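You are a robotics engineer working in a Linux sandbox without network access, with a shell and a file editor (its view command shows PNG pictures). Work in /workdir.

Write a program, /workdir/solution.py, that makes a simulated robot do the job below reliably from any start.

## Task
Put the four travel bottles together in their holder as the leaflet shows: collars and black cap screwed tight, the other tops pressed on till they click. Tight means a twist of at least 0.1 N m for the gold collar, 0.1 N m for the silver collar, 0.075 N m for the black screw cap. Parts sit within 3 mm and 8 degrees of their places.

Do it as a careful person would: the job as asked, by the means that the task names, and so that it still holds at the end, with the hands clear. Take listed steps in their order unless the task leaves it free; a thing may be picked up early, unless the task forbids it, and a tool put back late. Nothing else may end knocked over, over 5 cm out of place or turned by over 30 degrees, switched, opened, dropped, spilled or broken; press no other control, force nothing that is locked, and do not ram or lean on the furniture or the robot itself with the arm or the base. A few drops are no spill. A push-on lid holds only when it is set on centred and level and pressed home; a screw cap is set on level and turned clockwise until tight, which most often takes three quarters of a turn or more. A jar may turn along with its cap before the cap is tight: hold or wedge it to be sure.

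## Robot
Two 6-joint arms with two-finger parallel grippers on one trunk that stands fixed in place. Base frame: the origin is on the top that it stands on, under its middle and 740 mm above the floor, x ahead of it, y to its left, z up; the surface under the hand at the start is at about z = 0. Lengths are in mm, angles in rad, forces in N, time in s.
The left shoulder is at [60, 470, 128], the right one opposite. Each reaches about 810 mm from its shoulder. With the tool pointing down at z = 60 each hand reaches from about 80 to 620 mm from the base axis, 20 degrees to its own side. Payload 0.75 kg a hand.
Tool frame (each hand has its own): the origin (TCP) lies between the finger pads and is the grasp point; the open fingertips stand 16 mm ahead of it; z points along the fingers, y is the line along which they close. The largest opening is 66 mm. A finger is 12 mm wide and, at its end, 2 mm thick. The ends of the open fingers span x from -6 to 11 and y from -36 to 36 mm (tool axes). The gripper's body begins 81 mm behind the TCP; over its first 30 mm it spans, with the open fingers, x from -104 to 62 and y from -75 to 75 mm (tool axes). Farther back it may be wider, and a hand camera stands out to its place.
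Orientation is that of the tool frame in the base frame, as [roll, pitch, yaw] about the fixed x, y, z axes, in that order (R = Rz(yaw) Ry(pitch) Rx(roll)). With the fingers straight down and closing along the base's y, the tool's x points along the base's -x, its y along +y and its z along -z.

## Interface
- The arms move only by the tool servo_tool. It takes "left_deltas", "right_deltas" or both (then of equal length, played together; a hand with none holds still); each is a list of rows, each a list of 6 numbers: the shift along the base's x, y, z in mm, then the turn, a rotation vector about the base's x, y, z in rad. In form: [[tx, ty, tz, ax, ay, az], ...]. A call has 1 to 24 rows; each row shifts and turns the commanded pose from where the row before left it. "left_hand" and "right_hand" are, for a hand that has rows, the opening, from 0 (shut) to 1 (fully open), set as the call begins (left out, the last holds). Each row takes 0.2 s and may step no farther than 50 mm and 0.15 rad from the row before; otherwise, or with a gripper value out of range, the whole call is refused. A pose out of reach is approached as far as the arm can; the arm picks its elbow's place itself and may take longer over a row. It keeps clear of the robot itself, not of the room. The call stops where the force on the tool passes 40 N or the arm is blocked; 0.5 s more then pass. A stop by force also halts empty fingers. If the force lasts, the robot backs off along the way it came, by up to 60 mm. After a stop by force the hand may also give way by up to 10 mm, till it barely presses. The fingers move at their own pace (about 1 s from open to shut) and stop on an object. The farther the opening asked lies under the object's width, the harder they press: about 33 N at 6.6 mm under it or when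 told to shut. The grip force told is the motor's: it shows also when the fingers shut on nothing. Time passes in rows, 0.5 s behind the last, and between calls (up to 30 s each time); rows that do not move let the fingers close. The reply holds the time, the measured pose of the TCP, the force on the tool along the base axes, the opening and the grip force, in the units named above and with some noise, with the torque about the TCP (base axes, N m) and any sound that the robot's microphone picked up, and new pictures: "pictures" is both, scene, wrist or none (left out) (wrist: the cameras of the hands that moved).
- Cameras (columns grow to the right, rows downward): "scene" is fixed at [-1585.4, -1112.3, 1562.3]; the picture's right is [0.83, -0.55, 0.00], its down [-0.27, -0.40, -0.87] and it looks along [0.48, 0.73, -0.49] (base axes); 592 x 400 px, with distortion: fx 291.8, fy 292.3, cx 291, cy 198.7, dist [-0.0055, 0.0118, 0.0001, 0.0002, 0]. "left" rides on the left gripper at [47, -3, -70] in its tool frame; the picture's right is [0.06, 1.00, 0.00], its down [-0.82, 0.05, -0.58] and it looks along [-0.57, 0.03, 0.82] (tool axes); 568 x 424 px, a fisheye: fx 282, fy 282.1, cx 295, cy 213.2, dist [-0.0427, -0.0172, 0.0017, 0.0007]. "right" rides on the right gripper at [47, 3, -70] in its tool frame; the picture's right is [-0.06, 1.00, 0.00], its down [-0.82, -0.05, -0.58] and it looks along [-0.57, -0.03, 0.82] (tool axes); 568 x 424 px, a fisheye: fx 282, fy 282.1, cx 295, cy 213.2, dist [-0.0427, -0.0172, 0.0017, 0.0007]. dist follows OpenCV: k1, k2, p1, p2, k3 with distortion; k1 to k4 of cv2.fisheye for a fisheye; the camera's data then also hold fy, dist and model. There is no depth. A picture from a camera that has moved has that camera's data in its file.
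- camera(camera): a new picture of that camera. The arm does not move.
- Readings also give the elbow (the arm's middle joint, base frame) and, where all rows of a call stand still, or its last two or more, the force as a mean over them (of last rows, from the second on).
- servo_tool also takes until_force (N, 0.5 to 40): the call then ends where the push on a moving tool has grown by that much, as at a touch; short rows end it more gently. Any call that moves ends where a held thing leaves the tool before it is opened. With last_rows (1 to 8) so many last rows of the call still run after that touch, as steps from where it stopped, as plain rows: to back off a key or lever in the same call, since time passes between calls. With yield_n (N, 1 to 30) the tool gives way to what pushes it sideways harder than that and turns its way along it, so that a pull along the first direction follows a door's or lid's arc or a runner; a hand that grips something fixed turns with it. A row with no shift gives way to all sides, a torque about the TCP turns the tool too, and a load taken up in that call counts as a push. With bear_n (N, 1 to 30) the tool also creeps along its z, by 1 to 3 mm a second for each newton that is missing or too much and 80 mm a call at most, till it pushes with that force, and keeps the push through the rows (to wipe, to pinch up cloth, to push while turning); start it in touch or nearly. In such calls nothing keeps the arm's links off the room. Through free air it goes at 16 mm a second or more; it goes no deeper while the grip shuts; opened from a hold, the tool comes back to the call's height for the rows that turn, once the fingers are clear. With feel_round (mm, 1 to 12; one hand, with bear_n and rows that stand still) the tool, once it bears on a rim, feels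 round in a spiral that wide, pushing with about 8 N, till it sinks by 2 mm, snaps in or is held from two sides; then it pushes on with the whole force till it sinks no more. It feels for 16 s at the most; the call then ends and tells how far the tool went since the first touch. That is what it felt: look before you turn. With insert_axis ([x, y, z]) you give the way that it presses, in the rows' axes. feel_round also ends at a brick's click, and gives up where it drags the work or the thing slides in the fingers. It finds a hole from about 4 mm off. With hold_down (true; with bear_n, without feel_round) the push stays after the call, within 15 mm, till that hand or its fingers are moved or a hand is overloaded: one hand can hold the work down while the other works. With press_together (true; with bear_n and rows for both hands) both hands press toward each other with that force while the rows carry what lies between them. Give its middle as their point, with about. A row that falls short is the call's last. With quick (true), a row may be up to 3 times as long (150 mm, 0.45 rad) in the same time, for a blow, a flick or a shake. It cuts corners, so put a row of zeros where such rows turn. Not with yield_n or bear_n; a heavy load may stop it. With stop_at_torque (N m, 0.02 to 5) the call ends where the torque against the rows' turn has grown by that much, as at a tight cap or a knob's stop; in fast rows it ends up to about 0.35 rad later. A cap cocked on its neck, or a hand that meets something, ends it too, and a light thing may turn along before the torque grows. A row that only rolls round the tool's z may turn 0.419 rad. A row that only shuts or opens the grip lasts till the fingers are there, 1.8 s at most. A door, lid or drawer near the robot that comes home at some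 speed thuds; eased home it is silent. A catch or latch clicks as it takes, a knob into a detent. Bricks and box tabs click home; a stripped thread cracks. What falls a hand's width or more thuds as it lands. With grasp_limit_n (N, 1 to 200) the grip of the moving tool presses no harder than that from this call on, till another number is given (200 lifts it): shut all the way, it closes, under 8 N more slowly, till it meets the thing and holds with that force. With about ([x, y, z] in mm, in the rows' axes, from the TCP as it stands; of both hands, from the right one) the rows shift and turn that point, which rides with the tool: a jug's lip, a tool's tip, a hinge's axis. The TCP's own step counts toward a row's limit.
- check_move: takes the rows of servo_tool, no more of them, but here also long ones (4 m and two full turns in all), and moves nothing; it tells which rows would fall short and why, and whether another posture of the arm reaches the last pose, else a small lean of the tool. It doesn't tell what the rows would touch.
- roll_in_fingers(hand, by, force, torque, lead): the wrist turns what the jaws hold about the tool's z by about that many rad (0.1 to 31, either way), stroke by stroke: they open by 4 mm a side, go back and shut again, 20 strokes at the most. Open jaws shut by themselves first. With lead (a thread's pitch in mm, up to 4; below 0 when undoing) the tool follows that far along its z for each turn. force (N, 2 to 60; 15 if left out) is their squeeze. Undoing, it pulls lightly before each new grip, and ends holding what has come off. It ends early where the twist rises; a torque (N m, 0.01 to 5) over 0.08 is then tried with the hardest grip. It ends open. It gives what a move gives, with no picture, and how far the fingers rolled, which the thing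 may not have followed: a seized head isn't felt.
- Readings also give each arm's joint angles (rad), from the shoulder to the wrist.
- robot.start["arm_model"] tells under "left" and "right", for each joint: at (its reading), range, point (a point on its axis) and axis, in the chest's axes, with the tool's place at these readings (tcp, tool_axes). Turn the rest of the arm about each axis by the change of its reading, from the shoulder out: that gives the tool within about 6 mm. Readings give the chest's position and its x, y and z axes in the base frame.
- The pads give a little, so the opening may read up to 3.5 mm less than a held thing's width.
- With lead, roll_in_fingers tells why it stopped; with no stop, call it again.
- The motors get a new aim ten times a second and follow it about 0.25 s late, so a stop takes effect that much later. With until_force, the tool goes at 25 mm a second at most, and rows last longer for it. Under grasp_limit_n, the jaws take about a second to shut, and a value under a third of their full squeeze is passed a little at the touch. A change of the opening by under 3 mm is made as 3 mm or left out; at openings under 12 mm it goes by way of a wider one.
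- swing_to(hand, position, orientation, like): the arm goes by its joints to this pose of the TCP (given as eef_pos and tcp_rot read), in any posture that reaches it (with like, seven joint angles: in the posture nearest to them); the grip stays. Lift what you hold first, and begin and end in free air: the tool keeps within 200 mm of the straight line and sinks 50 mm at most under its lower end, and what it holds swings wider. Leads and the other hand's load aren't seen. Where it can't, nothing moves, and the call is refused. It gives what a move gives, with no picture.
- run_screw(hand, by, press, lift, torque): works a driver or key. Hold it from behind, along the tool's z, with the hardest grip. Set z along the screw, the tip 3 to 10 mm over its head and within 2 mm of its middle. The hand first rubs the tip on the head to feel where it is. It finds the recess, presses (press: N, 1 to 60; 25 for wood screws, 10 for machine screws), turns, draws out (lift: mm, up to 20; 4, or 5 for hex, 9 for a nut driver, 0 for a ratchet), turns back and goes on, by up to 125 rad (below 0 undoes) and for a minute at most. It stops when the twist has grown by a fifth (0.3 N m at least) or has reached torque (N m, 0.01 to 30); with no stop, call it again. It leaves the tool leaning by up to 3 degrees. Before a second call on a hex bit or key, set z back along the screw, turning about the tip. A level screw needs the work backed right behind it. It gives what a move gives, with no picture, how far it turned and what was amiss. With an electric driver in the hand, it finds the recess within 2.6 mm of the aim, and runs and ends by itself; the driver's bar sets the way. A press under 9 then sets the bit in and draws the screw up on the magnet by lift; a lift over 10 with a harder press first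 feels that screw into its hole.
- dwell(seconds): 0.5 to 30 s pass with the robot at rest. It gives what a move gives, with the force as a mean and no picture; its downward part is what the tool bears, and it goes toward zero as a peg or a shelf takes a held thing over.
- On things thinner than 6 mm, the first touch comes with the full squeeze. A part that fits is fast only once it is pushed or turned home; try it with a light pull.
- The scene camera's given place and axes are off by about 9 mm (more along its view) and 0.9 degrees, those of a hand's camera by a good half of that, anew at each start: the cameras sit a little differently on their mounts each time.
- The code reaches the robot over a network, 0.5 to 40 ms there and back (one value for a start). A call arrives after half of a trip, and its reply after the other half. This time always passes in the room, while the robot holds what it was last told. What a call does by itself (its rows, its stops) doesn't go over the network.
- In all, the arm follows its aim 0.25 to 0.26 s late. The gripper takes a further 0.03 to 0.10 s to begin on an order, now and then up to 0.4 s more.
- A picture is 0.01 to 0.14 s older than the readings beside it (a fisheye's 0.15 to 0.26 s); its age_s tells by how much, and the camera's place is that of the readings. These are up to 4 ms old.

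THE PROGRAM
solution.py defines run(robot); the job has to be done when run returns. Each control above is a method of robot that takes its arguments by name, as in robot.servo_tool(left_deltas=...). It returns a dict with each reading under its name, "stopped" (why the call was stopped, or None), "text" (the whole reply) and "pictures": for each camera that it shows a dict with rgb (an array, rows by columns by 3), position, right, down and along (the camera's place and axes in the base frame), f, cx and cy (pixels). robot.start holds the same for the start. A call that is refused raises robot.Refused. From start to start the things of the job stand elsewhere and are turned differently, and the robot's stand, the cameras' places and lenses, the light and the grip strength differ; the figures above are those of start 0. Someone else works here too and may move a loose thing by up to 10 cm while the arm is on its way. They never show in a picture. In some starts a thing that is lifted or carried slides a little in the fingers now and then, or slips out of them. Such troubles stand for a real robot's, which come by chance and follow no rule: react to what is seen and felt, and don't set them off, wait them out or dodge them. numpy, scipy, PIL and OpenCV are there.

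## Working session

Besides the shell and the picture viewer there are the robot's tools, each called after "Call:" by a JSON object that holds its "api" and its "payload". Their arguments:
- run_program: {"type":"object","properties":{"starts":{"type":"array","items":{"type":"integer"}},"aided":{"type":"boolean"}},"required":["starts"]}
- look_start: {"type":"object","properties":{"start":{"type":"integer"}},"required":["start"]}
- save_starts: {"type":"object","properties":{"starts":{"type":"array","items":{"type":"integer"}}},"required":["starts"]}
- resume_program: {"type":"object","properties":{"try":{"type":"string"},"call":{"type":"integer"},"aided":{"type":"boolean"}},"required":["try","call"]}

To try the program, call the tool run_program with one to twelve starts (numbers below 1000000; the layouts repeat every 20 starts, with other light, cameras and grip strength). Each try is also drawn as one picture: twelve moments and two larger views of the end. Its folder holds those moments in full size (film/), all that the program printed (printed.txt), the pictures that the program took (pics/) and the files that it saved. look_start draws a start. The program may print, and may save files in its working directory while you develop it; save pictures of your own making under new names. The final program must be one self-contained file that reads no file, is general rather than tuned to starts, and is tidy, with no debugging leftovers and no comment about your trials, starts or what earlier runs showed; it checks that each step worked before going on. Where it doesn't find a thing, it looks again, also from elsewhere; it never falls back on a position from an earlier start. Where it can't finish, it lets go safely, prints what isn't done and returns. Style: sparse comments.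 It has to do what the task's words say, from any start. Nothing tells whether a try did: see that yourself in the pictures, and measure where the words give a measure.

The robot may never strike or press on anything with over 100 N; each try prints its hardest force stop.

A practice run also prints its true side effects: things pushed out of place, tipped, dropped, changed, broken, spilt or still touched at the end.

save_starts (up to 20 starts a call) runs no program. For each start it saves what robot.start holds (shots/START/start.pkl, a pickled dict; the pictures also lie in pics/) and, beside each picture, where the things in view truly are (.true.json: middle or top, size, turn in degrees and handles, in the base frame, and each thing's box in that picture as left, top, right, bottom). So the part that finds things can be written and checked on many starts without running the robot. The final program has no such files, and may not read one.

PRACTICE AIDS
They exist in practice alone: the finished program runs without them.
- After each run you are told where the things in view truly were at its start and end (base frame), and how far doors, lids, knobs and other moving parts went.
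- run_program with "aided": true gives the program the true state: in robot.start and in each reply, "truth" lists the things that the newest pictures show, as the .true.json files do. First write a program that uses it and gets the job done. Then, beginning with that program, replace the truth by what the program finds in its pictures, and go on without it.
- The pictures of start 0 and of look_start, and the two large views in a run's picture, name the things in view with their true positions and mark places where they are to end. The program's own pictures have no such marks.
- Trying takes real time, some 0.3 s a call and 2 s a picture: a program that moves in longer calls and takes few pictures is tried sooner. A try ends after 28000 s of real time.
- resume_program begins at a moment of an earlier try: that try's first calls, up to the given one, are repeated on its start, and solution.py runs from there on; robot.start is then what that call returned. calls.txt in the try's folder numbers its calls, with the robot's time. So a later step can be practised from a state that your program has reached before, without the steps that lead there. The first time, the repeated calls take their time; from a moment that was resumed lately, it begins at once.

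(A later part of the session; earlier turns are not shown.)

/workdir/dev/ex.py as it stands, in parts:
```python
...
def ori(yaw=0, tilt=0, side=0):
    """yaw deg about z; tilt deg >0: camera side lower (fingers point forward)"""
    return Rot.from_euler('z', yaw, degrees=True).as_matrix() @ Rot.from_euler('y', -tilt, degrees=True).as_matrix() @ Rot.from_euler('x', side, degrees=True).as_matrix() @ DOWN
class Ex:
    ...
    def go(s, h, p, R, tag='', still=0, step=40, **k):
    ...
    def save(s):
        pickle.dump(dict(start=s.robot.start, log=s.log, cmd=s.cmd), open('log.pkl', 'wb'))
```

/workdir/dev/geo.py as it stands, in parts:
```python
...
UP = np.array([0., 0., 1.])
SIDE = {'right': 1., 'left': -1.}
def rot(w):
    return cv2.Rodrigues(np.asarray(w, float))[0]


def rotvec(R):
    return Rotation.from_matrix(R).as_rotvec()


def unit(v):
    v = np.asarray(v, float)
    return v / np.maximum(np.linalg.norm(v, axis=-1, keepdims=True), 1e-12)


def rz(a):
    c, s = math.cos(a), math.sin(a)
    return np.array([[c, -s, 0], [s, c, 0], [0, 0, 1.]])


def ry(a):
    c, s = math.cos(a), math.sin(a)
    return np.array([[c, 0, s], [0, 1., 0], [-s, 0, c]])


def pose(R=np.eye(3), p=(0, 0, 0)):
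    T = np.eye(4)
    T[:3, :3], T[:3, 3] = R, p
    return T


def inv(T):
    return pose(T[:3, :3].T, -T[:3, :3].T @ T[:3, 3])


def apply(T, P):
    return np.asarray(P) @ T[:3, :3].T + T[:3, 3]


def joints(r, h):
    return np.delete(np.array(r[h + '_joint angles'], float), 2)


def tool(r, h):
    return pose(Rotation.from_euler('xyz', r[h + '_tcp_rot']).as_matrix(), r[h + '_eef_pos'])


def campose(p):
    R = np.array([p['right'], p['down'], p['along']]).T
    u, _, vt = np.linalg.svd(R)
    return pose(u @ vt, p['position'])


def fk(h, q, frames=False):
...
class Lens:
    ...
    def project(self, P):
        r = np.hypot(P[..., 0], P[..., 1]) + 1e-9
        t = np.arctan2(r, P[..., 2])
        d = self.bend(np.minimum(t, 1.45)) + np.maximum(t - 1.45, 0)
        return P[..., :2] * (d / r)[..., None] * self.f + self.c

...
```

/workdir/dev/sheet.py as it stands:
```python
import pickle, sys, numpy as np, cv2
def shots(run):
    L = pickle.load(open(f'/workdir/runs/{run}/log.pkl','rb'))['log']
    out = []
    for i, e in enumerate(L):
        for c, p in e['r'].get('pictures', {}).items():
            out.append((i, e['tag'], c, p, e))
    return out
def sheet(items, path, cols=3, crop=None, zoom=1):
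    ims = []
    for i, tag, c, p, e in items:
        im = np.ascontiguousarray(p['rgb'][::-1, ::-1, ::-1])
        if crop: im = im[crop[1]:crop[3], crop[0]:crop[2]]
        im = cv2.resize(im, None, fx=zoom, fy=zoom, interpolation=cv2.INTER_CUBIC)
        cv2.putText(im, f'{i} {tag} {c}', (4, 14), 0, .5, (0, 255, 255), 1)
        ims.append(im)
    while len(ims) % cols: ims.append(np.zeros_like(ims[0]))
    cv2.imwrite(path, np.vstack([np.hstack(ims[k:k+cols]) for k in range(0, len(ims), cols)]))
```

View /tmp/a.png

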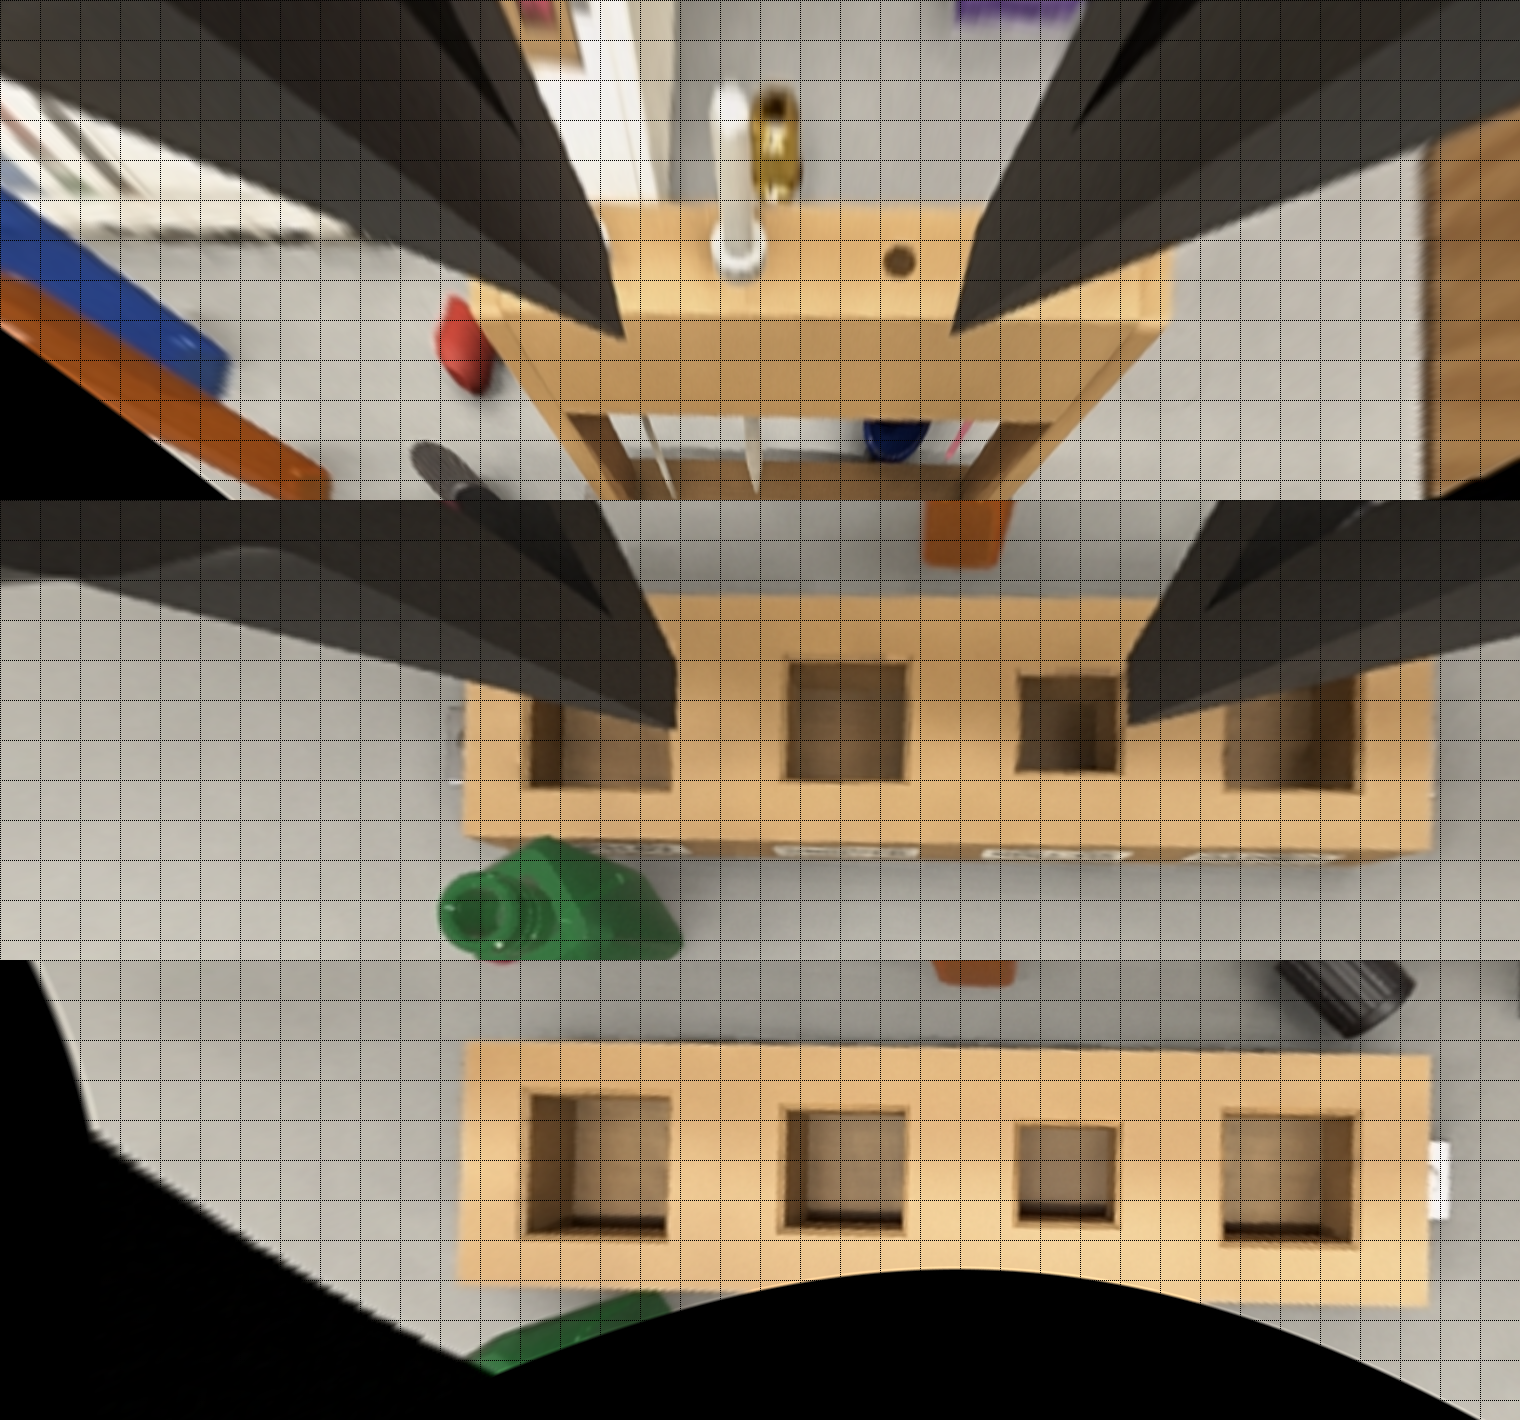

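```bash
cd /workdir/dev; cat > hold0.py <<'EOF'
from geo import *
from sheet import *
from scipy.optimize import least_squares
np.set_printoptions(precision=2,suppress=True,linewidth=200)
# dims: half width, half length, height, pocket y x4, pocket half x4
D0=np.array([30.5,121,26, 87.,26,-30,-86, 19.2,16.2,13.2,17.2])
def edges(D):
    E=[]
    def rect(cy,a,b,z,sg,kind):
        c=[(-a,cy-b,z),(a,cy-b,z),(a,cy+b,z),(-a,cy+b,z)]; n=[(0,-1,0),(1,0,0),(0,1,0),(-1,0,0)]
        for i in range(4): E.append((c[i],c[(i+1)%4],np.array(n[i])*sg,kind))
    rect(0,D[0],D[1],D[2],1,0)
    for i in range(4): rect(D[3+i],D[7+i],D[7+i],D[2],-1,1)
    rect(0,D[0],D[1],0,1,2)
    for sx in(-1,1):
        for sy in(-1,1): E.append(((sx*D[0],sy*D[1],0),(sx*D[0],sy*D[1],D[2]),np.array([sx,sy,0]),3))
    return E
IDX=[];
for i,(a,b,n,k) in enumerate(edges(D0)):
    L=np.linalg.norm(np.subtract(a,b)); m=int(L/2.5)
    for t in (np.arange(1,m-1)+.5)/m: IDX.append((i,t))
EI=np.array([i for i,t in IDX]); ET=np.array([t for i,t in IDX])[:,None]
def pts(D):
    E=edges(D); A=np.array([e[0] for e in E],float)[EI];B=np.array([e[1] for e in E],float)[EI]
    return A+(B-A)*ET,unit(B-A),np.array([e[2] for e in E],float)[EI],np.array([e[3] for e in E])[EI]
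def wood(c):
    r,g,b=c[...,0]+1,c[...,1]+1,c[...,2]+1
    return np.clip((.82-b/r)/.08,0,1)*np.clip((g/r-.58)/.06,0,1)*np.clip((r-60)/30,0,1)*np.clip((b/r-.2)/.08,0,1)*np.clip((1.02-g/r)/.04,0,1)
def measure(img,L,T,D,R):
    P,Tn,N,K=pts(D); c=inv(T)[:3,3]
    fx=np.sign(N[:,0])*(c[0]-P[:,0])>0; fy=np.sign(N[:,1])*(c[1]-P[:,1])>0
    vis=np.where(K==2,((c-P)*N).sum(1)>15,np.where(K==3,fx!=fy,True))
    vis&=~((K==0)&(((c-P)*N).sum(1)>0)&(((c-P)*N).sum(1)<15))
    uv=L.project(apply(T,P)); t=unit(L.project(apply(T,P+.1*Tn))-uv); n=np.c_[t[:,1],-t[:,0]]
    o=L.project(apply(T,P+.1*N-.1*UP*(K==2)[:,None]))-uv; o[K==2]=(L.project(apply(T,P-.1*UP))-uv)[K==2]; n*=np.sign((o*n).sum(1))[:,None]
    vis&=(uv[:,0]>5)&(uv[:,0]<563)&(uv[:,1]>5)&(uv[:,1]<419)&(np.linalg.norm(uv-L.c,axis=1)<270)
    s=np.arange(-R-3,R+3.01,.5)
    G=uv[:,None]+s[None,:,None]*n[:,None]
    I=sum(cv2.remap(img,(G[...,0]+k*t[:,:1]).astype('f'),(G[...,1]+k*t[:,1:]).astype('f'),cv2.INTER_CUBIC) for k in(-1,0,1))/3
    g=np.linalg.norm(I[:,7:-5]-I[:,5:-7],axis=2); a=I[:,1:-11]; b=I[:,11:-1]; ss=s[6:-6]
    w=wood(a)*(b.max(2)>60)*np.where((K>=2)[:,None],1-wood(b),np.maximum(1-wood(b),np.clip((a[...,0]-b[...,0]-10)/15,0,1)))
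    w*=np.where((K<2)[:,None],np.clip((a[...,0]/np.percentile(a[K<2][...,0][wood(a[K<2])>.5],80)-.65)/.1,0,1),1)
    pk=np.zeros_like(g,bool); pk[:,1:-1]=(g[:,1:-1]>=g[:,:-2])&(g[:,1:-1]>g[:,2:])
    sc=pk*np.clip(g/25,0,1)*w*np.exp(-.5*(ss/R*1.2)**2)*(g>8)
    j=np.clip(sc.argmax(1),1,len(ss)-2); i=np.arange(len(P)); ok=vis&(sc[i,j]>.25)
    d=ss[j]+.5*.5*(g[i,j-1]-g[i,j+1])/np.minimum(g[i,j-1]-2*g[i,j]+g[i,j+1],-1e-6)
    return np.where(ok)[0],(uv+d[:,None]*n)[ok],n[ok],vis.sum()
def upd(T,x): return T@pose(rot(x[3:6]/100),x[:3])
def track(img,L,T,D,Rs=(14,8,5,3,2.5)):
    for R in Rs:
        i,uv,n,nv=measure(img,L,T,D,R); P=pts(D)[0][i]
        if len(i)<40: return None
        f=lambda x:np.r_[((L.project(apply(upd(T,x),P))-uv)*n).sum(1),x*.1]
        o=least_squares(f,np.zeros(6),loss='cauchy',f_scale=R/6,max_nfev=12); T=upd(T,o.x)
    r=o.fun[:-6]
    return T,i,uv,n,r,nv,o.jac.T@o.jac
def find(p,D):
    L=Lens(p);C=campose(p)
    X,Y=np.meshgrid(np.arange(130,430,2.),np.arange(-280,280,2.),indexing='ij')
    uv=L.project(apply(inv(C),np.stack([X,Y,X*0+D[2]],-1))).astype('f')
    im=cv2.remap(p['rgb'],uv[...,0],uv[...,1],cv2.INTER_LINEAR).astype('f')
    w=wood(im); top=w*np.clip((im[...,0]/np.percentile(im[...,0][w>.5],80)-.65)/.15,0,1)
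    f=((2*top-1)*(im.max(2)>65)).astype('f'); best=(-1e9,)
    for a in np.radians(np.arange(-8,9,2)):
      for sc in (.9,.95,1,1.05,1.1):
        x,y=np.meshgrid(np.arange(-50,51,2.),np.arange(-150,151,2.),indexing='ij'); u=(x*np.cos(a)+y*np.sin(a))/sc; v=(-x*np.sin(a)+y*np.cos(a))/sc
        t=np.where((abs(u)<D[0])&(abs(v)<D[1]),1.,np.where((abs(u)<D[0]+10)&(abs(v)<D[1]+10),-.5,0))
        for k in range(4): t[(abs(u)<D[7+k])&(abs(v-D[3+k])<D[7+k])]=-1.5
        m=cv2.matchTemplate(f,t.astype('f'),cv2.TM_CCORR)/sc**2; i,j=np.unravel_index(m.argmax(),m.shape)
        if m[i,j]>best[0]: best=(m[i,j],X[i+25,j+75],Y[i+25,j+75],a,sc)
    _,x,y,a,sc=best; top=C[:3,3]+(np.array([x,y,D[2]])-C[:3,3])/sc
    return inv(C)@pose(rz(a),top-UP*D[2])
if __name__=='__main__':
  out={}
  for run in ['004_start0','004_start2','004_start7']:
    res=[]
    for s in shots(run):
        p=s[3];L=Lens(p); img=p['rgb'].astype('f')
        try: o=track(img,L,find(p,D0),D0)
        except Exception as ex: o=None
        if o is None: continue
        T,i,uv,n,r,nv,H=o
        good=(abs(r)<1).sum()
        if good>150 and good>.8*len(r): res.append(dict(k=s[0],tag=s[1],h=s[2],T=T,i=i,uv=uv,n=n,C=campose(p),r=s[4]['r'],rms=r[abs(r)<1].std(),H=H))
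    for r in res: r['r']={k:v for k,v in r['r'].items() if k!='pictures'}
    print(run,len(res),np.array([r['rms'] for r in res]).mean()); out[run]=res
  pickle.dump((out,L),open('/tmp/h0.pkl','wb'))
EOF
time python3 hold0.py; cat > hold1.py <<'EOF'
from hold0 import *
out,L=pickle.load(open('/tmp/h0.pkl','rb'))
for run,res in out.items():
  for h in ('left','right'):
    V=[r for r in res if r['tag']=='cal' and r['h']==h]
    def mk(x):
        D=D0.copy(); D[0]+=x[0]; D[2:]+=x[1:10]
        L2=Lens(dict(f=282+x[10],fy=282.1+x[10],cx=295+x[11],cy=213.2+x[12],dist=L.k+[x[13]/100,0,0,0])); return D,L2
    x=np.zeros(14); Ts=[v['T'] for v in V]
    for it in range(8):
        A=np.zeros((14,14)); b=np.zeros(14); rs=[]
        mods=[(pts(D)[0],L2) for D,L2 in [mk(x)]+[mk(x+1e-3*e) for e in np.eye(14)]]
        for k,v in enumerate(V):
            f=lambda m,T:((m[1].project(apply(T,m[0][v['i']]))-v['uv'])*v['n']).sum(1)
            for _ in range(2):
                r=f(mods[0],Ts[k]); w=1/np.sqrt(1+(r/.4)**2)
                Jp=np.array([f(mods[0],upd(Ts[k],1e-3*e))-r for e in np.eye(6)]).T*1e3*w[:,None]
                Ts[k]=upd(Ts[k],-np.linalg.lstsq(Jp,r*w,rcond=None)[0])
            r=f(mods[0],Ts[k]); rs.append(r)
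            J=np.array([f(m,Ts[k])-r for m in mods[1:]]).T*1e3*w[:,None]; J-=Jp@np.linalg.lstsq(Jp,J,rcond=None)[0]
            A+=J.T@J; b+=J.T@(r*w)
        x-=np.linalg.solve(A+1e-3*np.eye(14),b)
    print(run,h,len(V),mk(x)[0],x[10:],1.48*np.median(abs(np.concatenate(rs))))
EOF
python3 hold1.py
```

```text
004_start0 81 0.30693436049114875
004_start2 75 0.32355232318186156
004_start7 82 0.3374970520184969
004_start0 left 18 [ 31.01 121.    25.08  86.94  24.16 -32.02 -87.24  19.23  16.23  13.29  17.16] [ 0.55  0.72  0.3  -0.11] 0.1847108740045798
004_start0 right 20 [ 30.99 121.    25.11  86.74  24.33 -31.81 -87.04  18.97  16.07  13.06  16.97] [ 0.37 -0.62  0.67 -0.08] 0.19885525588491654
004_start2 left 11 [ 31.   121.    25.18  87.17  24.83 -30.9  -86.35  19.02  16.06  12.86  16.65] [ 1.29  1.23  0.32 -0.23] 0.21000024085883193
004_start2 right 20 [ 30.97 121.    25.04  87.22  24.55 -31.49 -87.12  19.2   16.15  13.1   17.21] [-1.17  0.68  0.05  0.14] 0.18565644288835628
004_start7 left 16 [ 30.88 121.    25.12  87.14  24.59 -31.17 -86.03  18.99  16.1   12.7   16.27] [ 0.68  1.58 -1.58 -0.25] 0.232370942558553
004_start7 right 21 [ 30.95 121.    25.19  87.21  24.68 -31.5  -86.97  19.1   16.13  13.13  17.06] [-0.05  0.09  0.76  0.19] 0.21715080771121495
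real	0m27.176s
user	0m27.031s
sys	0m0.240s
```

```bash
cd /workdir/dev; sed -i 's/^D0=.*/D0=np.array([31,121,25.1, 87.,24.5,-31.5,-87, 19.1,16.1,13.1,17.1])/' hold0.py; python3 hold0.py; cat > kin1.py <<'EOF'
from hold0 import *
out,L=pickle.load(open('/tmp/h0.pkl','rb'))
def torque(h,q):
    T,P,A=fk(h,q,True); z=T[:3,2]
    ms=[(.8,P[1]*.35+P[2]*.65,1),(.35,P[2]*.6+P[3]*.4,2),(.4,P[2]*.2+P[3]*.8,3),(.7,P[3]+85*z-8*T[:3,0],5)]
    return np.array([sum(A[j]@np.cross((c-P[j])/1e3,[0,0,-9.81*m]) for m,c,last in ms if last>=j) for j in range(6)])
def model(h,v,x,kinds):
    q=joints(v['r'],h); t=torque(h,q); T0=fk(h,q)
    dq=x[:6]/57.3
    if 'k' in kinds: dq=dq+x[12:18]*t/57.3
    if 's' in kinds: dq=dq+x[18:24]*np.tanh(t/.03)/57.3
    if 'g' in kinds: dq=dq+x[24:30]*(q-[1,.4,1.3,0,1.4,0])/57.3
    T=fk(h,q+dq)@inv(T0)@v['C']@pose(rot(x[9:12]/57.3),x[6:9])
    if 'b' in kinds:
        s=pose(p=[60,-470*SIDE[h],0]); T=s@pose(rot(x[33:36]/57.3),x[30:33])@inv(s)@T
    return T
for run,res in out.items():
  for kinds in ['','k','ks','ksg','ksb']:
    V=[r for r in res if r['tag'] in('cal','base')]
    def f(x):
        Hd=pose(rz(x[2]/57.3),[x[0],x[1],0]); R=[]
        for v in V:
            xx=x[4:40] if v['h']=='left' else x[40:76]
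            Tm=inv(v['T']); Tm[:3,3]*=1+x[3]/100
            A=model(v['h'],v,xx,kinds); B=Hd@Tm
            R.append(np.r_[A[:3,3]-B[:3,3],rotvec(A[:3,:3]@B[:3,:3].T)*57.3*3])
        return np.r_[np.ravel(R),x[4:]*.1]
    o=least_squares(f,np.r_[280,0,np.zeros(74)],loss='soft_l1',max_nfev=15); R=o.fun[:-72].reshape(-1,6)/[1,1,1,3,3,3]
    print(run,'[%s]'%kinds,'holder',o.x[:4],'res',1.48*np.median(abs(R),0))
    if kinds in('k','ks'):
      for xx in(o.x[4:40],o.x[40:]): print('    off',xx[:6],'cam',xx[6:12],'k',xx[13:18],'s',xx[19:24])
EOF
time python3 kin1.py
```

```text
004_start0 84 0.2772086577495511
004_start2 84 0.2774457921270544
004_start7 89 0.3099052265889059
004_start0 [] holder [278.86 -38.5    2.11   1.47] res [ 4.68  7.7  10.1   0.57  0.61  0.22]
004_start0 [k] holder [280.2  -16.26   4.4    3.01] res [ 7.37 16.77 13.79  2.03  0.81  0.43]
    off [ 3.06 -9.18  1.34 -8.3  -0.61  4.38] cam [-1.05 -2.21 -0.74 -0.81  4.45 -0.88] k [ 0.57  2.2   2.5  -0.81 -0.1 ] s [-0. -0.  0.  0. -0.]
    off [ 3.97 11.89 -1.42 -0.1   0.37  2.4 ] cam [ 7.53  2.96  4.74  1.09  2.19 -3.24] k [-0.72 -2.52 -3.96 -0.43  0.23] s [0. 0. 0. 0. 0.]
004_start0 [ks] holder [280.83  -8.98   4.74   1.75] res [ 7.07 23.19  6.71  2.16  1.11  0.41]
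    off [ 2.4  -4.7   0.66 -7.61 -0.95  4.32] cam [-0.89 -0.96 -1.07 -4.05  3.93 -1.44] k [ 0.57  2.49  0.52  0.06 -0.03] s [-4.7   0.66  1.59  0.44 -1.02]
    off [ 3.82  6.34 -1.26 -0.36  0.65  1.02] cam [ 5.1   1.27  3.01  1.68  1.56 -2.83] k [-0.8  -2.63 -1.4  -0.35  0.06] s [ 6.34 -1.26 -1.18 -0.22  1.68]
004_start0 [ksg] holder [280.87  -4.76   4.25   0.3 ] res [ 4.8  10.77  5.62  3.48  0.94  1.32]
004_start0 [ksb] holder [280.14  -0.45   0.9    0.11] res [ 6.36 91.2   6.77  0.52  0.76  0.32]
004_start2 [] holder [274.8    3.87  -3.03   3.18] res [4.05 3.19 5.55 0.56 0.7  0.18]
004_start2 [k] holder [277.05   1.48  -2.88   2.47] res [11.55  5.72  6.59  0.69  0.88  0.71]
    off [-2.04  3.74 -0.79 -1.17  0.92 -2.17] cam [ 0.48  0.69  1.02  1.6  -2.38  0.46] k [ 0.19 -1.87 -0.7   0.12  0.01] s [ 0. -0.  0.  0.  0.]
    off [-3.71  0.85 -0.18 -5.08  0.25 -0.45] cam [-0.8   0.11  0.41  0.65 -0.07  0.21] k [ 0.09 -0.25 -0.09  0.31 -0.03] s [0. 0. 0. 0. 0.]
004_start2 [ks] holder [277.53   1.35  -2.66   2.04] res [5.91 4.09 4.85 0.8  0.52 0.85]
    off [-1.75  2.91 -0.75 -0.89  0.95 -2.02] cam [ 0.42  0.63  0.84  1.72 -2.16  0.5 ] k [-0.07 -1.74 -0.35  0.07  0.  ] s [ 2.91 -0.75 -0.87  0.1   0.13]
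    off [-2.93  0.61 -0.07 -4.65  0.3  -0.29] cam [-1.1   0.08  0.33  0.26 -0.4   0.48] k [-0.01 -0.14  0.11  0.16 -0.02] s [ 0.61 -0.07  0.09 -0.07 -0.54]
004_start2 [ksg] holder [277.99   1.21  -2.14   1.39] res [8.93 3.33 4.37 0.9  0.55 0.81]
004_start2 [ksb] holder [277.82   1.3   -2.52   2.  ] res [3.47 3.96 2.62 0.68 0.75 0.3 ]
004_start7 [] holder [281.31  -6.29   2.12   0.83] res [4.74 4.13 4.56 0.35 0.42 0.33]
004_start7 [k] holder [285.02 -16.89   1.07   2.21] res [1.39 2.11 1.39 0.31 0.28 0.27]
    off [-0.28 -2.99  1.87  1.39 -0.72  1.87] cam [-0.87 -1.04 -8.47 -0.69  1.07 -0.67] k [ 0.01  0.27  3.05  0.8  -0.46] s [-0. -0.  0.  0.  0.]
    off [ 1.27  1.24 -1.14  1.62 -2.06 -0.22] cam [ 0.7  -0.93  2.26  0.39  0.24 -0.85] k [-0.11  0.14 -0.86 -0.65 -0.23] s [0. 0. 0. 0. 0.]
004_start7 [ks] holder [281.62  -8.44   1.9    0.86] res [2.74 4.22 2.29 0.54 0.34 0.36]
    off [-0.18 -4.31  1.72  1.39 -1.25  2.69] cam [-1.08  0.26 -4.98 -0.31  1.68 -0.92] k [ 0.61  0.51  1.65  0.87 -0.04] s [-4.31  1.72  0.56  0.32 -1.29]
    off [ 2.04  1.49 -0.66  1.65 -2.16  0.38] cam [ 2.06  0.44  3.6   0.4   0.55 -1.31] k [-0.22 -0.15 -0.8  -0.74 -0.01] s [ 1.49 -0.66 -0.15  0.17 -0.25]
004_start7 [ksg] holder [281.26  -5.16   1.64   0.27] res [1.71 3.7  2.4  0.46 0.37 0.42]
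004_start7 [ksb] holder [280.92  -2.11   2.02   1.04] res [2.45 4.72 3.09 0.73 0.53 0.32]
real	3m26.700s
user	3m41.630s
sys	0m0.076s
```

```bash
cd /workdir/dev; cat > kin2.py <<'EOF'
from hold0 import *
out,L=pickle.load(open('/tmp/h0.pkl','rb'))
def torque(h,q):
    T,P,A=fk(h,q,True); z=T[:3,2]
    ms=[(.8,P[1]*.35+P[2]*.65,1),(.35,P[2]*.6+P[3]*.4,2),(.4,P[2]*.2+P[3]*.8,3),(.7,P[3]+85*z-8*T[:3,0],5)]
    return np.array([sum(A[j]@np.cross((c-P[j])/1e3,[0,0,-9.81*m]) for m,c,last in ms if last>=j) for j in range(6)])
NP=48
def prep(v,kinds):
    q=joints(v['r'],v['h']); t=torque(v['h'],q); v['q']=q; v['t']=t
    B=np.zeros((6,NP)); I=np.eye(6)/57.3
    B[:,:6]=I
    if 'k' in kinds: B[:,12:18]=I*t
    if 's' in kinds: B[:,18:24]=I*np.tanh(t/.03)*[0,0,0,1,1,1]
    if 'g' in kinds: B[:,24:30]=I*(q-[1,.4,1.3,0,1.4,0])
    if 'd' in kinds: B[:,36:42]=I*v.get('dir',0)
    v['B']=B; v['M']=inv(fk(v['h'],q))@v['C']
def model(v,x,kinds):
    T,P,A=fk(v['h'],v['q']+v['B']@x,True)
    T=T@v['M']@pose(rot(x[9:12]/57.3),x[6:9]); c=T[:3,3]
    J=np.r_[np.cross(A,c-P).T,A.T]@v['B']; J[:3,6:9]=T[:3,:3]; J[3:,9:12]=T[:3,:3]/57.3
    if 'b' in kinds:
        s=pose(p=[60,-470*SIDE[v['h']],0]); T=s@pose(rot(x[33:36]/57.3),x[30:33])@inv(s)@T
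        J[:3,30:33]=np.eye(3); J[3:,33:36]=np.eye(3)/57.3; J[:3,33:36]=np.cross(np.eye(3),c-s[:3,3]).T/57.3
    return T,J
def fit(V,kinds):
    x=np.zeros(4+2*NP); x[0]=280
    for v in V: prep(v,kinds)
    W=np.array([1,1,1,171,171,171.])
    for it in range(25):
        A=np.diag(np.r_[[1e-6]*4,[.03]*2*NP]); b=A@np.r_[0,0,0,0,x[4:]]; R=[]
        for v in V:
            sl=slice(4,4+NP) if v['h']=='left' else slice(4+NP,None)
            T,Jk=model(v,x[sl],kinds); Tm=inv(v['T']); Tm[:3,3]*=1+x[3]/100; B=pose(rz(x[2]/57.3),[x[0],x[1],0])@Tm
            r=np.r_[T[:3,3]-B[:3,3],rotvec(T[:3,:3]@B[:3,:3].T)]*W; R.append(r); v['res']=r/W; v['true']=B
            J=np.zeros((6,len(x))); J[:,sl]=Jk; J[0,0]=J[1,1]=-1; d=B[:3,3]-[x[0],x[1],0]; J[:3,2]=-np.cross(UP,d)/57.3; J[5,2]=-1/57.3; J[:3,3]=-d/100; J*=W[:,None]
            w=1/(1+r@r/max(40*.7**it,3)**2); A+=w*J.T@J; b+=w*J.T@r
        x-=np.linalg.solve(A,b)
    return x,np.array(R)/[1,1,1,3,3,3]
if __name__=='__main__':
 for run,res in out.items():
  for kinds in ['','k','ks','ksg','ksb']:
    V=[r for r in res if r['tag'] in('cal','base')]
    x,R=fit(V,kinds)
    print(run,'[%s]'%kinds,'holder',x[:4],'res',1.48*np.median(abs(R),0),(abs(R).max(1)>6).sum())
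    if kinds in('ks',):
      for xx in(x[4:4+NP],x[4+NP:]): print('    off',xx[:6],'cam',xx[6:12],'k',xx[13:18],'s',xx[21:24])
EOF
time python3 kin2.py
```

```text
004_start0 [] holder [291.18 -78.     0.07   3.15] res [1.   1.36 1.68 0.24 0.41 0.15] 5
004_start0 [k] holder [292.17 -79.05  -0.05   2.96] res [0.72 1.58 1.64 0.31 0.27 0.15] 5
004_start0 [ks] holder [292.14 -79.03  -0.04   2.91] res [0.75 1.43 1.63 0.26 0.38 0.16] 5
    off [ 2.64  1.93  1.63 -9.09 -0.19  4.12] cam [-5.53 -2.4   7.25  0.41  0.07  0.73] k [-0.05 -0.82  0.59 -0.35 -0.21] s [-0.33  0.21  0.03]
    off [ 0.23 -0.    1.3  -0.16 -0.51 -0.95] cam [ 1.35  3.68  0.98 -0.18  0.06  0.33] k [-0.03 -0.51  0.68  0.28 -0.06] s [ 0.05  0.14 -0.01]
004_start0 [ksg] holder [292.31 -78.95  -0.01   2.43] res [0.82 1.35 1.48 0.25 0.28 0.14] 5
004_start0 [ksb] holder [295.49 -78.45   0.22   3.34] res [0.6  0.73 0.51 0.18 0.22 0.09] 5
004_start2 [] holder [238.06  17.82  -0.34   3.94] res [0.95 1.04 1.14 0.2  0.39 0.14] 4
004_start2 [k] holder [238.09  17.1   -0.34   3.99] res [0.79 0.97 1.42 0.21 0.37 0.18] 3
004_start2 [ks] holder [238.12  17.12  -0.33   4.03] res [0.81 1.02 1.44 0.22 0.33 0.17] 2
    off [0.23 0.38 0.25 0.29 0.47 0.96] cam [-4.59  0.25  7.54 -0.   -0.9   1.42] k [-0.03 -0.24 -0.03  0.12 -0.39] s [ 0.03  0.06 -0.14]
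    off [ 1.29 -0.3  -1.3  -4.72  0.91  2.26] cam [ 2.31 -5.68 -4.16  0.31  0.11 -0.68] k [ 0.08  0.35  0.74  1.45 -0.11] s [-0.13 -0.2   0.12]
004_start2 [ksg] holder [239.02  18.33  -0.21   3.58] res [0.57 1.04 1.56 0.2  0.25 0.2 ] 1
004_start2 [ksb] holder [240.12  19.26  -0.24   3.65] res [0.57 0.48 0.97 0.15 0.19 0.14] 2
004_start7 [] holder [294.02 -27.27   0.3    3.6 ] res [0.84 0.96 1.14 0.2  0.25 0.13] 2
004_start7 [k] holder [293.9  -27.46   0.31   3.6 ] res [0.79 0.82 1.07 0.18 0.28 0.14] 2
004_start7 [ks] holder [293.84 -27.42   0.31   3.54] res [0.77 0.85 1.13 0.22 0.25 0.16] 2
    off [-0.73 -0.66  1.46  1.41 -0.69  0.33] cam [ -1.01   3.24 -11.01   0.07   0.78  -1.4 ] k [-0.01 -0.28  0.42 -0.75 -0.12] s [ 0.01  0.18 -0.13]
    off [-0.03 -0.2   0.51  1.48 -1.99 -1.59] cam [-1.31 -0.48 -1.25  0.41 -0.1   0.11] k [ 0.02 -0.12 -0.38 -0.38 -0.19] s [ 0.05  0.09 -0.13]
004_start7 [ksg] holder [293.87 -27.34   0.3    3.54] res [0.77 0.87 0.87 0.25 0.26 0.12] 2
004_start7 [ksb] holder [295.27 -30.58  -0.08   3.69] res [0.69 0.75 0.91 0.16 0.23 0.14] 2
real	0m3.509s
user	0m3.530s
sys	0m0.072s
```

```bash
cd /workdir/dev; sed -i 's/^D0=.*/D0=np.array([32,125,26, 90.,25.3,-32.5,-90, 19.7,16.7,13.7,17.7])/' hold0.py; python3 hold0.py; cat > kin3.py <<'EOF'
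from kin2 import *
for run in ['004_start0','004_start7']:
    res=out[run]
    V=[r for r in res if r['tag'] in('cal','base')]
    x,R=fit(V,'ksb'); print(x[:4])
    for v in res:
        if v['h']=='right' and v['tag']!='cal':
            prep(v,'ksb'); T,J=model(v,x[4+NP:],'ksb'); Tm=inv(v['T']); Tm[:3,3]*=1+x[3]/100; B=pose(rz(x[2]/57.3),[x[0],x[1],0])@Tm
            pt=np.array([0,0,110.])
            if v['tag']=='base': q0=v['q']; p0=apply(T,pt); e0=apply(B,pt)-apply(T,pt); w0=rotvec(B[:3,:3]@T[:3,:3].T)
            if v['tag'] in('step0','step1') or run[-1]=='0': print(v['tag'],np.round((v['q']-q0)/.001534),'read',apply(T,pt)-p0,'true-read',apply(B,pt)-apply(T,pt)-e0,(rotvec(B[:3,:3]@T[:3,:3].T)-w0)*57.3)
EOF
python3 kin3.py
```

```text
004_start0 84 0.2745828642881848
004_start2 83 0.2591798924777243
004_start7 88 0.28453073581133626
[295.54 -81.29   0.04  -0.07]
base [0. 0. 0. 0. 0. 0.] read [0. 0. 0.] true-read [0. 0. 0.] [0. 0. 0.]
step0 [0. 0. 0. 0. 0. 0.] read [ 0. -0.  0.] true-read [-0.03 -0.01  0.01] [ 0.   -0.02  0.  ]
step0 [0. 0. 0. 0. 1. 0.] read [-0.16 -0.18  0.04] true-read [ 0.31  0.03 -0.11] [-0.06  0.25 -0.01]
step0 [ 0.  0. -1.  0.  3.  0.] read [-0.33 -0.36  0.18] true-read [ 0.01 -0.09 -0.02] [ 0.   -0.02  0.  ]
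step0 [-1.  0. -1.  0.  3.  0.] read [ 0.48 -0.89 -0.06] true-read [ 0.33 -0.03  0.14] [-0.    0.35 -0.01]
step0 [-1.  0. -1.  0.  3.  0.] read [ 0.5  -0.88 -0.05] true-read [0.21 0.05 0.13] [-0.01  0.23 -0.  ]
step0 [-1.  0. -1.  0.  3.  0.] read [ 0.5  -0.88 -0.05] true-read [0.19 0.05 0.12] [-0.01  0.2  -0.01]
step0 [-1.  0. -1.  0.  3.  0.] read [ 0.51 -0.88 -0.05] true-read [0.26 0.03 0.14] [-0.01  0.27 -0.  ]
step0 [-1.  0. -1.  0.  1.  1.] read [ 0.83 -0.51 -0.05] true-read [ 0.36 -0.03  0.15] [-0.   0.4 -0. ]
step0 [ 0.  0.  1.  0. -2.  3.] read [ 0.44  0.04 -0.58] true-read [0.56 0.03 0.04] [-0.05  0.44  0.01]
step0 [ 0. -1.  3.  0. -2.  3.] read [-0.32 -0.41 -0.82] true-read [-0.16  0.1   0.22] [-0.03 -0.11 -0.01]
step0 [ 0. -1.  3.  0. -2.  3.] read [-0.32 -0.41 -0.82] true-read [-0.15  0.08  0.23] [-0.03 -0.1  -0.01]
step0 [ 0. -1.  3.  0. -2.  3.] read [-0.32 -0.41 -0.82] true-read [-0.19  0.06  0.25] [-0.02 -0.14 -0.01]
step1 [ 0. -1.  3.  0. -1.  3.] read [-0.63 -0.73 -0.82] true-read [0.41 0.1  0.11] [-0.05  0.31 -0.  ]
step1 [ 0. -1.  2. -1.  0.  3.] read [-0.57 -0.66 -0.19] true-read [0.35 0.02 0.1 ] [0.01 0.24 0.  ]
step1 [ 0. -1. -3. -1.  3.  5.] read [0.13 0.37 1.99] true-read [ 0.27  0.04 -0.1 ] [0.   0.22 0.01]
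step1 [ 1. -1. -7. -1.  3.  6.] read [0.66 1.89 4.32] true-read [ 0.29 -0.1  -0.11] [ 0.01  0.25 -0.01]
step1 [ 1. -1. -7. -1.  3.  6.] read [0.66 1.89 4.32] true-read [ 0.36 -0.08 -0.13] [-0.   0.3 -0. ]
step1 [ 1. -1. -7. -1.  3.  6.] read [0.66 1.9  4.32] true-read [ 0.37 -0.06 -0.16] [-0.01  0.31 -0.01]
step1 [ 1. -1. -7. -1.  3.  6.] read [0.85 2.2  4.31] true-read [-0.17 -0.26  0.06] [ 0.07 -0.14 -0.01]
step1 [ 1. -1. -5. -1.  1.  6.] read [0.45 1.07 2.77] true-read [-0.06  0.15  0.27] [0.09 0.   0.  ]
step1 [ 1. -1.  3. -1. -2.  6.] read [-0.58 -0.4  -0.76] true-read [-0.34  0.09  0.11] [-0.01 -0.15 -0.  ]
step1 [ 1. -1.  3. -1. -2.  6.] read [-0.59 -0.41 -0.86] true-read [-0.26  0.    0.11] [ 0.   -0.05  0.  ]
step1 [ 1. -1.  3. -1. -2.  6.] read [-0.59 -0.41 -0.86] true-read [-0.23 -0.02  0.12] [ 0.01 -0.03  0.  ]
step1 [ 1. -1.  3. -1.  0.  6.] read [-1.19 -1.22 -0.94] true-read [-0.01  0.04  0.15] [ 0.05 -0.    0.  ]
step2 [ 1. -1.  3. -1.  1.  6.] read [-1.36 -1.39 -0.9 ] true-read [ 0.23 -0.03  0.13] [0.05 0.21 0.01]
step2 [ 1. -1.  3. -1.  1.  6.] read [-1.36 -1.39 -0.9 ] true-read [0.14 0.04 0.08] [0.01 0.12 0.  ]
step2 [ 1. -1.  3. -1.  3.  6.] read [-1.76 -1.62 -0.99] true-read [ 0.07 -0.09  0.18] [ 0.03 -0.05 -0.01]
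step2 [ 1. -1.  1. -1.  5.  6.] read [-1.85 -1.78 -0.26] true-read [ 0.24 -0.05  0.2 ] [ 0.02  0.12 -0.01]
step2 [ 1. -1.  1. -1.  5.  6.] read [-1.8  -1.62 -0.32] true-read [ 0.5  -0.11  0.26] [ 0.03  0.3  -0.  ]
step2 [ 1. -1.  1. -1.  3.  6.] read [-1.26 -1.07 -0.29] true-read [-0.01 -0.08  0.23] [-0.01  0.05  0.01]
step2 [ 1. -1.  1. -1.  3.  6.] read [-1.11 -0.9  -0.35] true-read [ 0.31 -0.1   0.3 ] [-0.02  0.34  0.01]
step2 [ 1. -1.  1. -1.  1.  6.] read [-0.99 -0.53  0.07] true-read [ 0.04 -0.08 -0.01] [ 0.01 -0.02 -0.02]
step2 [ 1. -1.  2. -1. -1.  6.] read [-0.38 -0.07 -0.07] true-read [-0.02  0.13  0.13] [0.   0.03 0.02]
step2 [ 1. -1.  2. -1. -2.  6.] read [-0.22  0.1  -0.01] true-read [0.17 0.18 0.07] [-0.02  0.23  0.03]
step2 [ 1. -1.  2. -1. -2.  6.] read [-0.22  0.1  -0.01] true-read [0.18 0.28 0.03] [-0.06  0.23  0.03]
step2 [ 1. -1.  1. -1.  0.  6.] read [-0.59 -0.39 -0.06] true-read [0.23 0.1  0.05] [-0.01  0.28  0.03]
open [ 1. -1.  1. -1.  1.  6.] read [-0.9  -0.8  -0.26] true-read [-0.1  0.1  0.3] [-0.01 -0.02 -0.  ]
open [ 1. -1.  1. -1.  1.  6.] read [-0.9  -0.95 -0.28] true-read [0.47 0.11 0.19] [-0.06  0.47 -0.  ]
open [ 1. -1.  1. -1.  1.  6.] read [-0.73 -0.8  -0.32] true-read [ 0.22 -0.07  0.36] [ 0.02  0.24 -0.  ]
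open [ 1. -1.  1. -2.  3.  6.] read [-0.75 -1.1  -0.36] true-read [0.3  0.06 0.34] [-0.01  0.35  0.01]
open [ 1. -1.  1. -2.  1.  6.] read [-0.59 -1.12 -0.33] true-read [ 0.07 -0.07  0.31] [ 0.01  0.16 -0.01]
[295.29 -30.87  -0.12   0.2 ]
step0 [0. 0. 0. 0. 0. 0.] read [0. 0. 0.] true-read [-0.04 -0.01  0.01] [ 0.   -0.04 -0.  ]
step0 [0. 0. 0. 0. 0. 0.] read [0. 0. 0.] true-read [-0.02  0.03  0.01] [-0.01 -0.01  0.  ]
step0 [0. 0. 0. 0. 0. 0.] read [0. 0. 0.] true-read [0.03 0.02 0.  ] [-0.01  0.03  0.  ]
step0 [0. 0. 0. 0. 0. 0.] read [0. 0. 0.] true-read [-0.    0.    0.01] [-0.01 -0.01 -0.  ]
step0 [0. 0. 0. 0. 0. 0.] read [0. 0. 0.] true-read [-0.02 -0.01  0.02] [-0.   -0.02  0.01]
step0 [0. 0. 0. 0. 0. 0.] read [0. 0. 0.] true-read [-0.05  0.02  0.02] [-0.01 -0.05 -0.  ]
step0 [ 0.  0.  0.  0. -1.  0.] read [ 0.17  0.15 -0.06] true-read [-0.17 -0.05 -0.  ] [ 0.02 -0.12  0.01]
step0 [ 0. -1.  3.  0. -3.  0.] read [-0.   -0.15  0.07] true-read [-0.07  0.05  0.02] [-0.01 -0.03  0.01]
step0 [ 0. -1.  3.  0. -3.  0.] read [-0.   -0.15  0.07] true-read [-0.07  0.    0.03] [ 0.01 -0.03  0.01]
step0 [ 0. -4.  6.  0. -4.  1.] read [-0.23 -0.81 -0.2 ] true-read [-0.3   0.11  0.09] [-0.02 -0.14  0.02]
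step0 [ 0. -4.  6.  0. -4.  1.] read [-0.23 -0.81 -0.2 ] true-read [-0.35  0.12  0.1 ] [-0.02 -0.19  0.01]
step0 [ 0. -4.  6.  0. -4.  1.] read [-0.36 -0.96 -0.33] true-read [-0.32 -0.26  0.1 ] [ 0.08 -0.14  0.02]
step1 [ 0. -4.  6.  0. -4.  1.] read [-0.49 -1.09 -0.36] true-read [-0.13 -0.08  0.1 ] [0.02 0.   0.01]
step1 [ 0. -4.  6.  0. -3.  2.] read [-0.93 -1.57 -0.37] true-read [0.03 0.09 0.2 ] [ 0.01 -0.04  0.01]
step1 [ 0. -4.  3.  0.  0.  2.] read [-0.28 -0.82  1.55] true-read [-0.12  0.02 -0.02] [ 0.08 -0.15  0.01]
step1 [ 0. -4. -1.  0.  1.  3.] read [0.34 0.18 3.04] true-read [-0.21 -0.06  0.1 ] [ 0.09 -0.21 -0.  ]
step1 [ 0. -4. -1.  0.  1.  3.] read [0.35 0.08 3.04] true-read [-0.16  0.07  0.09] [ 0.07 -0.15 -0.  ]
step1 [ 0. -4. -1.  0.  0.  3.] read [0.39 0.22 3.07] true-read [-0.02 -0.07  0.09] [ 0.1  -0.05  0.  ]
step1 [ 0. -4.  0.  0. -1.  3.] read [0.41 0.3  2.18] true-read [-0.18 -0.05  0.21] [ 0.04 -0.14  0.01]
step1 [ 0. -4.  0.  0. -1.  3.] read [0.41 0.29 2.17] true-read [-0.21 -0.07  0.16] [ 0.04 -0.16  0.  ]
step1 [ 0. -4.  6.  0. -4.  3.] read [-0.45 -1.45  0.12] true-read [-0.17  0.23 -0.02] [ 0.04 -0.09  0.  ]
step1 [ 0. -6.  9.  0. -5.  3.] read [-1.07 -2.1  -0.09] true-read [0.06 0.21 0.08] [ 0.05 -0.07  0.01]
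step1 [ 0. -6.  9.  0. -5.  3.] read [-1.07 -2.09 -0.09] true-read [0.06 0.21 0.08] [ 0.05 -0.07  0.01]
step1 [ 0. -6.  9.  0. -5.  3.] read [-1.07 -2.09 -0.09] true-read [0.06 0.22 0.08] [ 0.04 -0.07  0.01]
```

```bash
cd /workdir/dev; cat >> geo.py <<'EOF'


def ik(h, T, near):
    s = SIDE[h]
    w = T[:3, 3] - 199.7 * T[:3, 2] - np.array([60., -470. * s, 128.])
    d = np.linalg.norm(w)
    a, b = math.hypot(60, 300), 300.
    if not 60 < d < a + b:
        return None
    az = math.atan2(w[1], w[0])
    up = math.atan2(math.hypot(w[0], w[1]), w[2]) - math.acos((a * a + d * d - b * b) / (2 * a * d))
    fore = up + math.pi - math.acos((a * a + b * b - d * d) / (2 * a * b))
    q2 = up - math.atan2(60, 300)
    M = (rz(az) @ ry(fore)).T @ T[:3, :3]
    q5 = math.acos(min(1, max(-1, M[2, 2])))
    q4, q6 = math.atan2(M[1, 2], M[0, 2]), math.atan2(M[2, 1], -M[2, 0])
    return np.array([s * az, q2, fore - q2, s * q4, q5, s * q6])


def jacobian(h, q):
    T, P, A = fk(h, q, True)
    return np.r_[np.cross(A, T[:3, 3] - P).T, A.T]
EOF
python3 -c "
from geo import *
import pickle
np.set_printoptions(precision=2,suppress=True,linewidth=200)
def show(run,sel,h,off=False):
  L=pickle.load(open(f'../runs/{run}/log.pkl','rb'))['log']; o=None
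  for i,e in enumerate(L):
    if sel(i,e):
        r=e['r']; q=ik(h,tool(r,h),0); c=ik(h,pose(e['cmd'][h][1],e['cmd'][h][0]),0)
        J=jacobian(h,q); t=J.T@np.r_[np.array(r.get(h+'_mean force',r[h+'_ft_force']))/1e3,r[h+'_moment']]
        if o is None: o=(c-q)*off; q0=q
        print(i,e['tag'],'err mrad',np.round((c-q-o)*1e3,1),'tau',t, np.round((q-q0)*1e3,1) if off else '')
show('003_start0',lambda i,e:e['tag'] not in ('','grip','silver') and i<50,'right')
show('004_start0',lambda i,e:e['tag'] in ('base','step0','step1') and i<70,'right',True)
"
```

```text
1 leaf err mrad [  3.6   9.6 -17.6  -1.1   6.5   3.5] tau [-0.74  0.73  2.38 -0.03  1.81 -0.1 ] Traceback (most recent call last):
  File "<string>", line 13, in <module>
    show('003_start0',lambda i,e:e['tag'] not in ('','grip','silver') and i<50,'right')
    ~~~~^^^^^^^^^^^^^^^^^^^^^^^^^^^^^^^^^^^^^^^^^^^^^^^^^^^^^^^^^^^^^^^^^^^^^^^^^^^^^^^
  File "<string>", line 12, in show
    print(i,e['tag'],'err mrad',np.round((c-q-o)*1e3,1),'tau',t, np.round((q-q0)*1e3,1) if off else '')
                                          ~^~
TypeError: unsupported operand type(s) for -: 'NoneType' and 'float'
```

```bash
cd /workdir; cat > solution.py <<'EOF'
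import sys; sys.path.insert(0, '/workdir/dev')
from ex import *
import geo
np.set_printoptions(precision=1,suppress=True,linewidth=200)
def run(robot):
    e = Ex(robot); h = 'right'
    def goq(q, tag, **k):
        T = geo.fk(h, q); r = e.go(h, T[:3, 3], T[:3, :3], tag, **k); show(r, q, tag)
    def show(r, c, tag):
        q = geo.ik(h, geo.tool(r, h), 0)
        t = geo.jacobian(h, q).T @ np.r_[np.array(r.get(h+'_mean force', r[h+'_ft_force']))/1e3, r[h+'_moment']]
        e.p('%-6s %6.1f' % (tag, r['time_s']), 'cmd', (c-q0)*1e3, 'err', (c-q)*1e3, 'tau', np.round(t*10))
    try:
        e.go('left', [260, 330, 280], ori(-30))
        q0 = geo.ik(h, geo.pose(ori(20), [280, -60, 150]), 0)
        goq(q0, 'base')
        for k in range(3): show(robot.dwell(seconds=.5), q0, 'dwell')
        for k in range(3): goq(q0, 'zero')
        for j in range(6):
            q = q0.copy()
            for d in (5, 5, 5, 5, 0, -5, -5, -5, -5, -5, -5, 0, 10):
                q[j] += d*1e-3
                goq(q, 'j%d' % j, still=1)
        for k in range(8):
            q = q0 + np.array([1, 1, 1, 1, 1, 1])*.06*(-1)**k*(1 if k < 4 else np.array([1, -1, 1, -1, 1, -1]))*[1, .5, .5, 1, 1, 1]
            goq(q, 'far')
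            goq(q0, 'back')
            goq(q0, 'zero')
            show(robot.dwell(seconds=1), q0, 'dwell')
    finally:
        e.save()
EOF
```

```text
(no output)
```

Call:
{"api": "run_program", "payload": {"starts": [0], "aided": true}}

```text
start 0: the program ran to its end; ended at 112 s after 118 calls; force stops 0; side effects: none; picture: runs/005_start0/film.png
truly, at the start (base frame, mm): spray bottle middle [425.0, -16.0, 37.0], turned 166.0 degrees; dropper bottle middle [235.0, 13.0, 34.0], turned 124.0 degrees; roller bottle middle [357.0, -87.0, 37.0], turned -92.0 degrees; dabber bottle middle [369.0, 64.0, 27.0], turned -19.0 degrees; spray pump middle [350.0, -303.0, 51.0], turned -90.0 degrees; pipette middle [350.0, -348.0, 49.0], turned -90.0 degrees; gold collar middle [553.0, -352.0, 7.0], turned 139.0 degrees; spray head middle [127.0, -56.0, 7.0], turned -122.0 degrees; blue cap middle [403.0, -427.0, 17.0], turned 68.0 degrees; silver collar middle [383.0, 147.0, 7.0], turned -143.0 degrees; red bulb middle [427.0, -186.0, 9.0], turned -10.0 degrees; roller ball middle [455.0, -284.0, 7.0], turned -92.0 degrees; black screw cap middle [347.0, -191.0, 11.0], turned -135.0 degrees; glass stopper middle [350.0, -438.0, 64.0], turned -90.0 degrees; bottle leaflet middle [599.0, -80.0, 133.0], turned -90.0 degrees
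truly, at the end (base frame, mm): spray bottle middle [425.0, -16.0, 37.0], turned 166.0 degrees; dropper bottle middle [235.0, 13.0, 34.0], turned 124.0 degrees; roller bottle middle [357.0, -87.0, 37.0], turned -92.0 degrees; dabber bottle middle [369.0, 64.0, 27.0], turned -19.0 degrees; spray pump middle [350.0, -303.0, 51.0], turned -90.0 degrees; pipette middle [350.0, -348.0, 49.0], turned -90.0 degrees; gold collar middle [553.0, -352.0, 7.0], turned 139.0 degrees; spray head middle [127.0, -56.0, 7.0], turned -122.0 degrees; blue cap middle [403.0, -427.0, 17.0], turned 68.0 degrees; silver collar middle [383.0, 147.0, 7.0], turned -143.0 degrees; red bulb middle [427.0, -186.0, 9.0], turned -10.0 degrees; roller ball middle [455.0, -284.0, 7.0], turned -92.0 degrees; black screw cap middle [347.0, -191.0, 11.0], turned -135.0 degrees; bottle leaflet middle [599.0, -80.0, 133.0], turned -90.0 degrees
```

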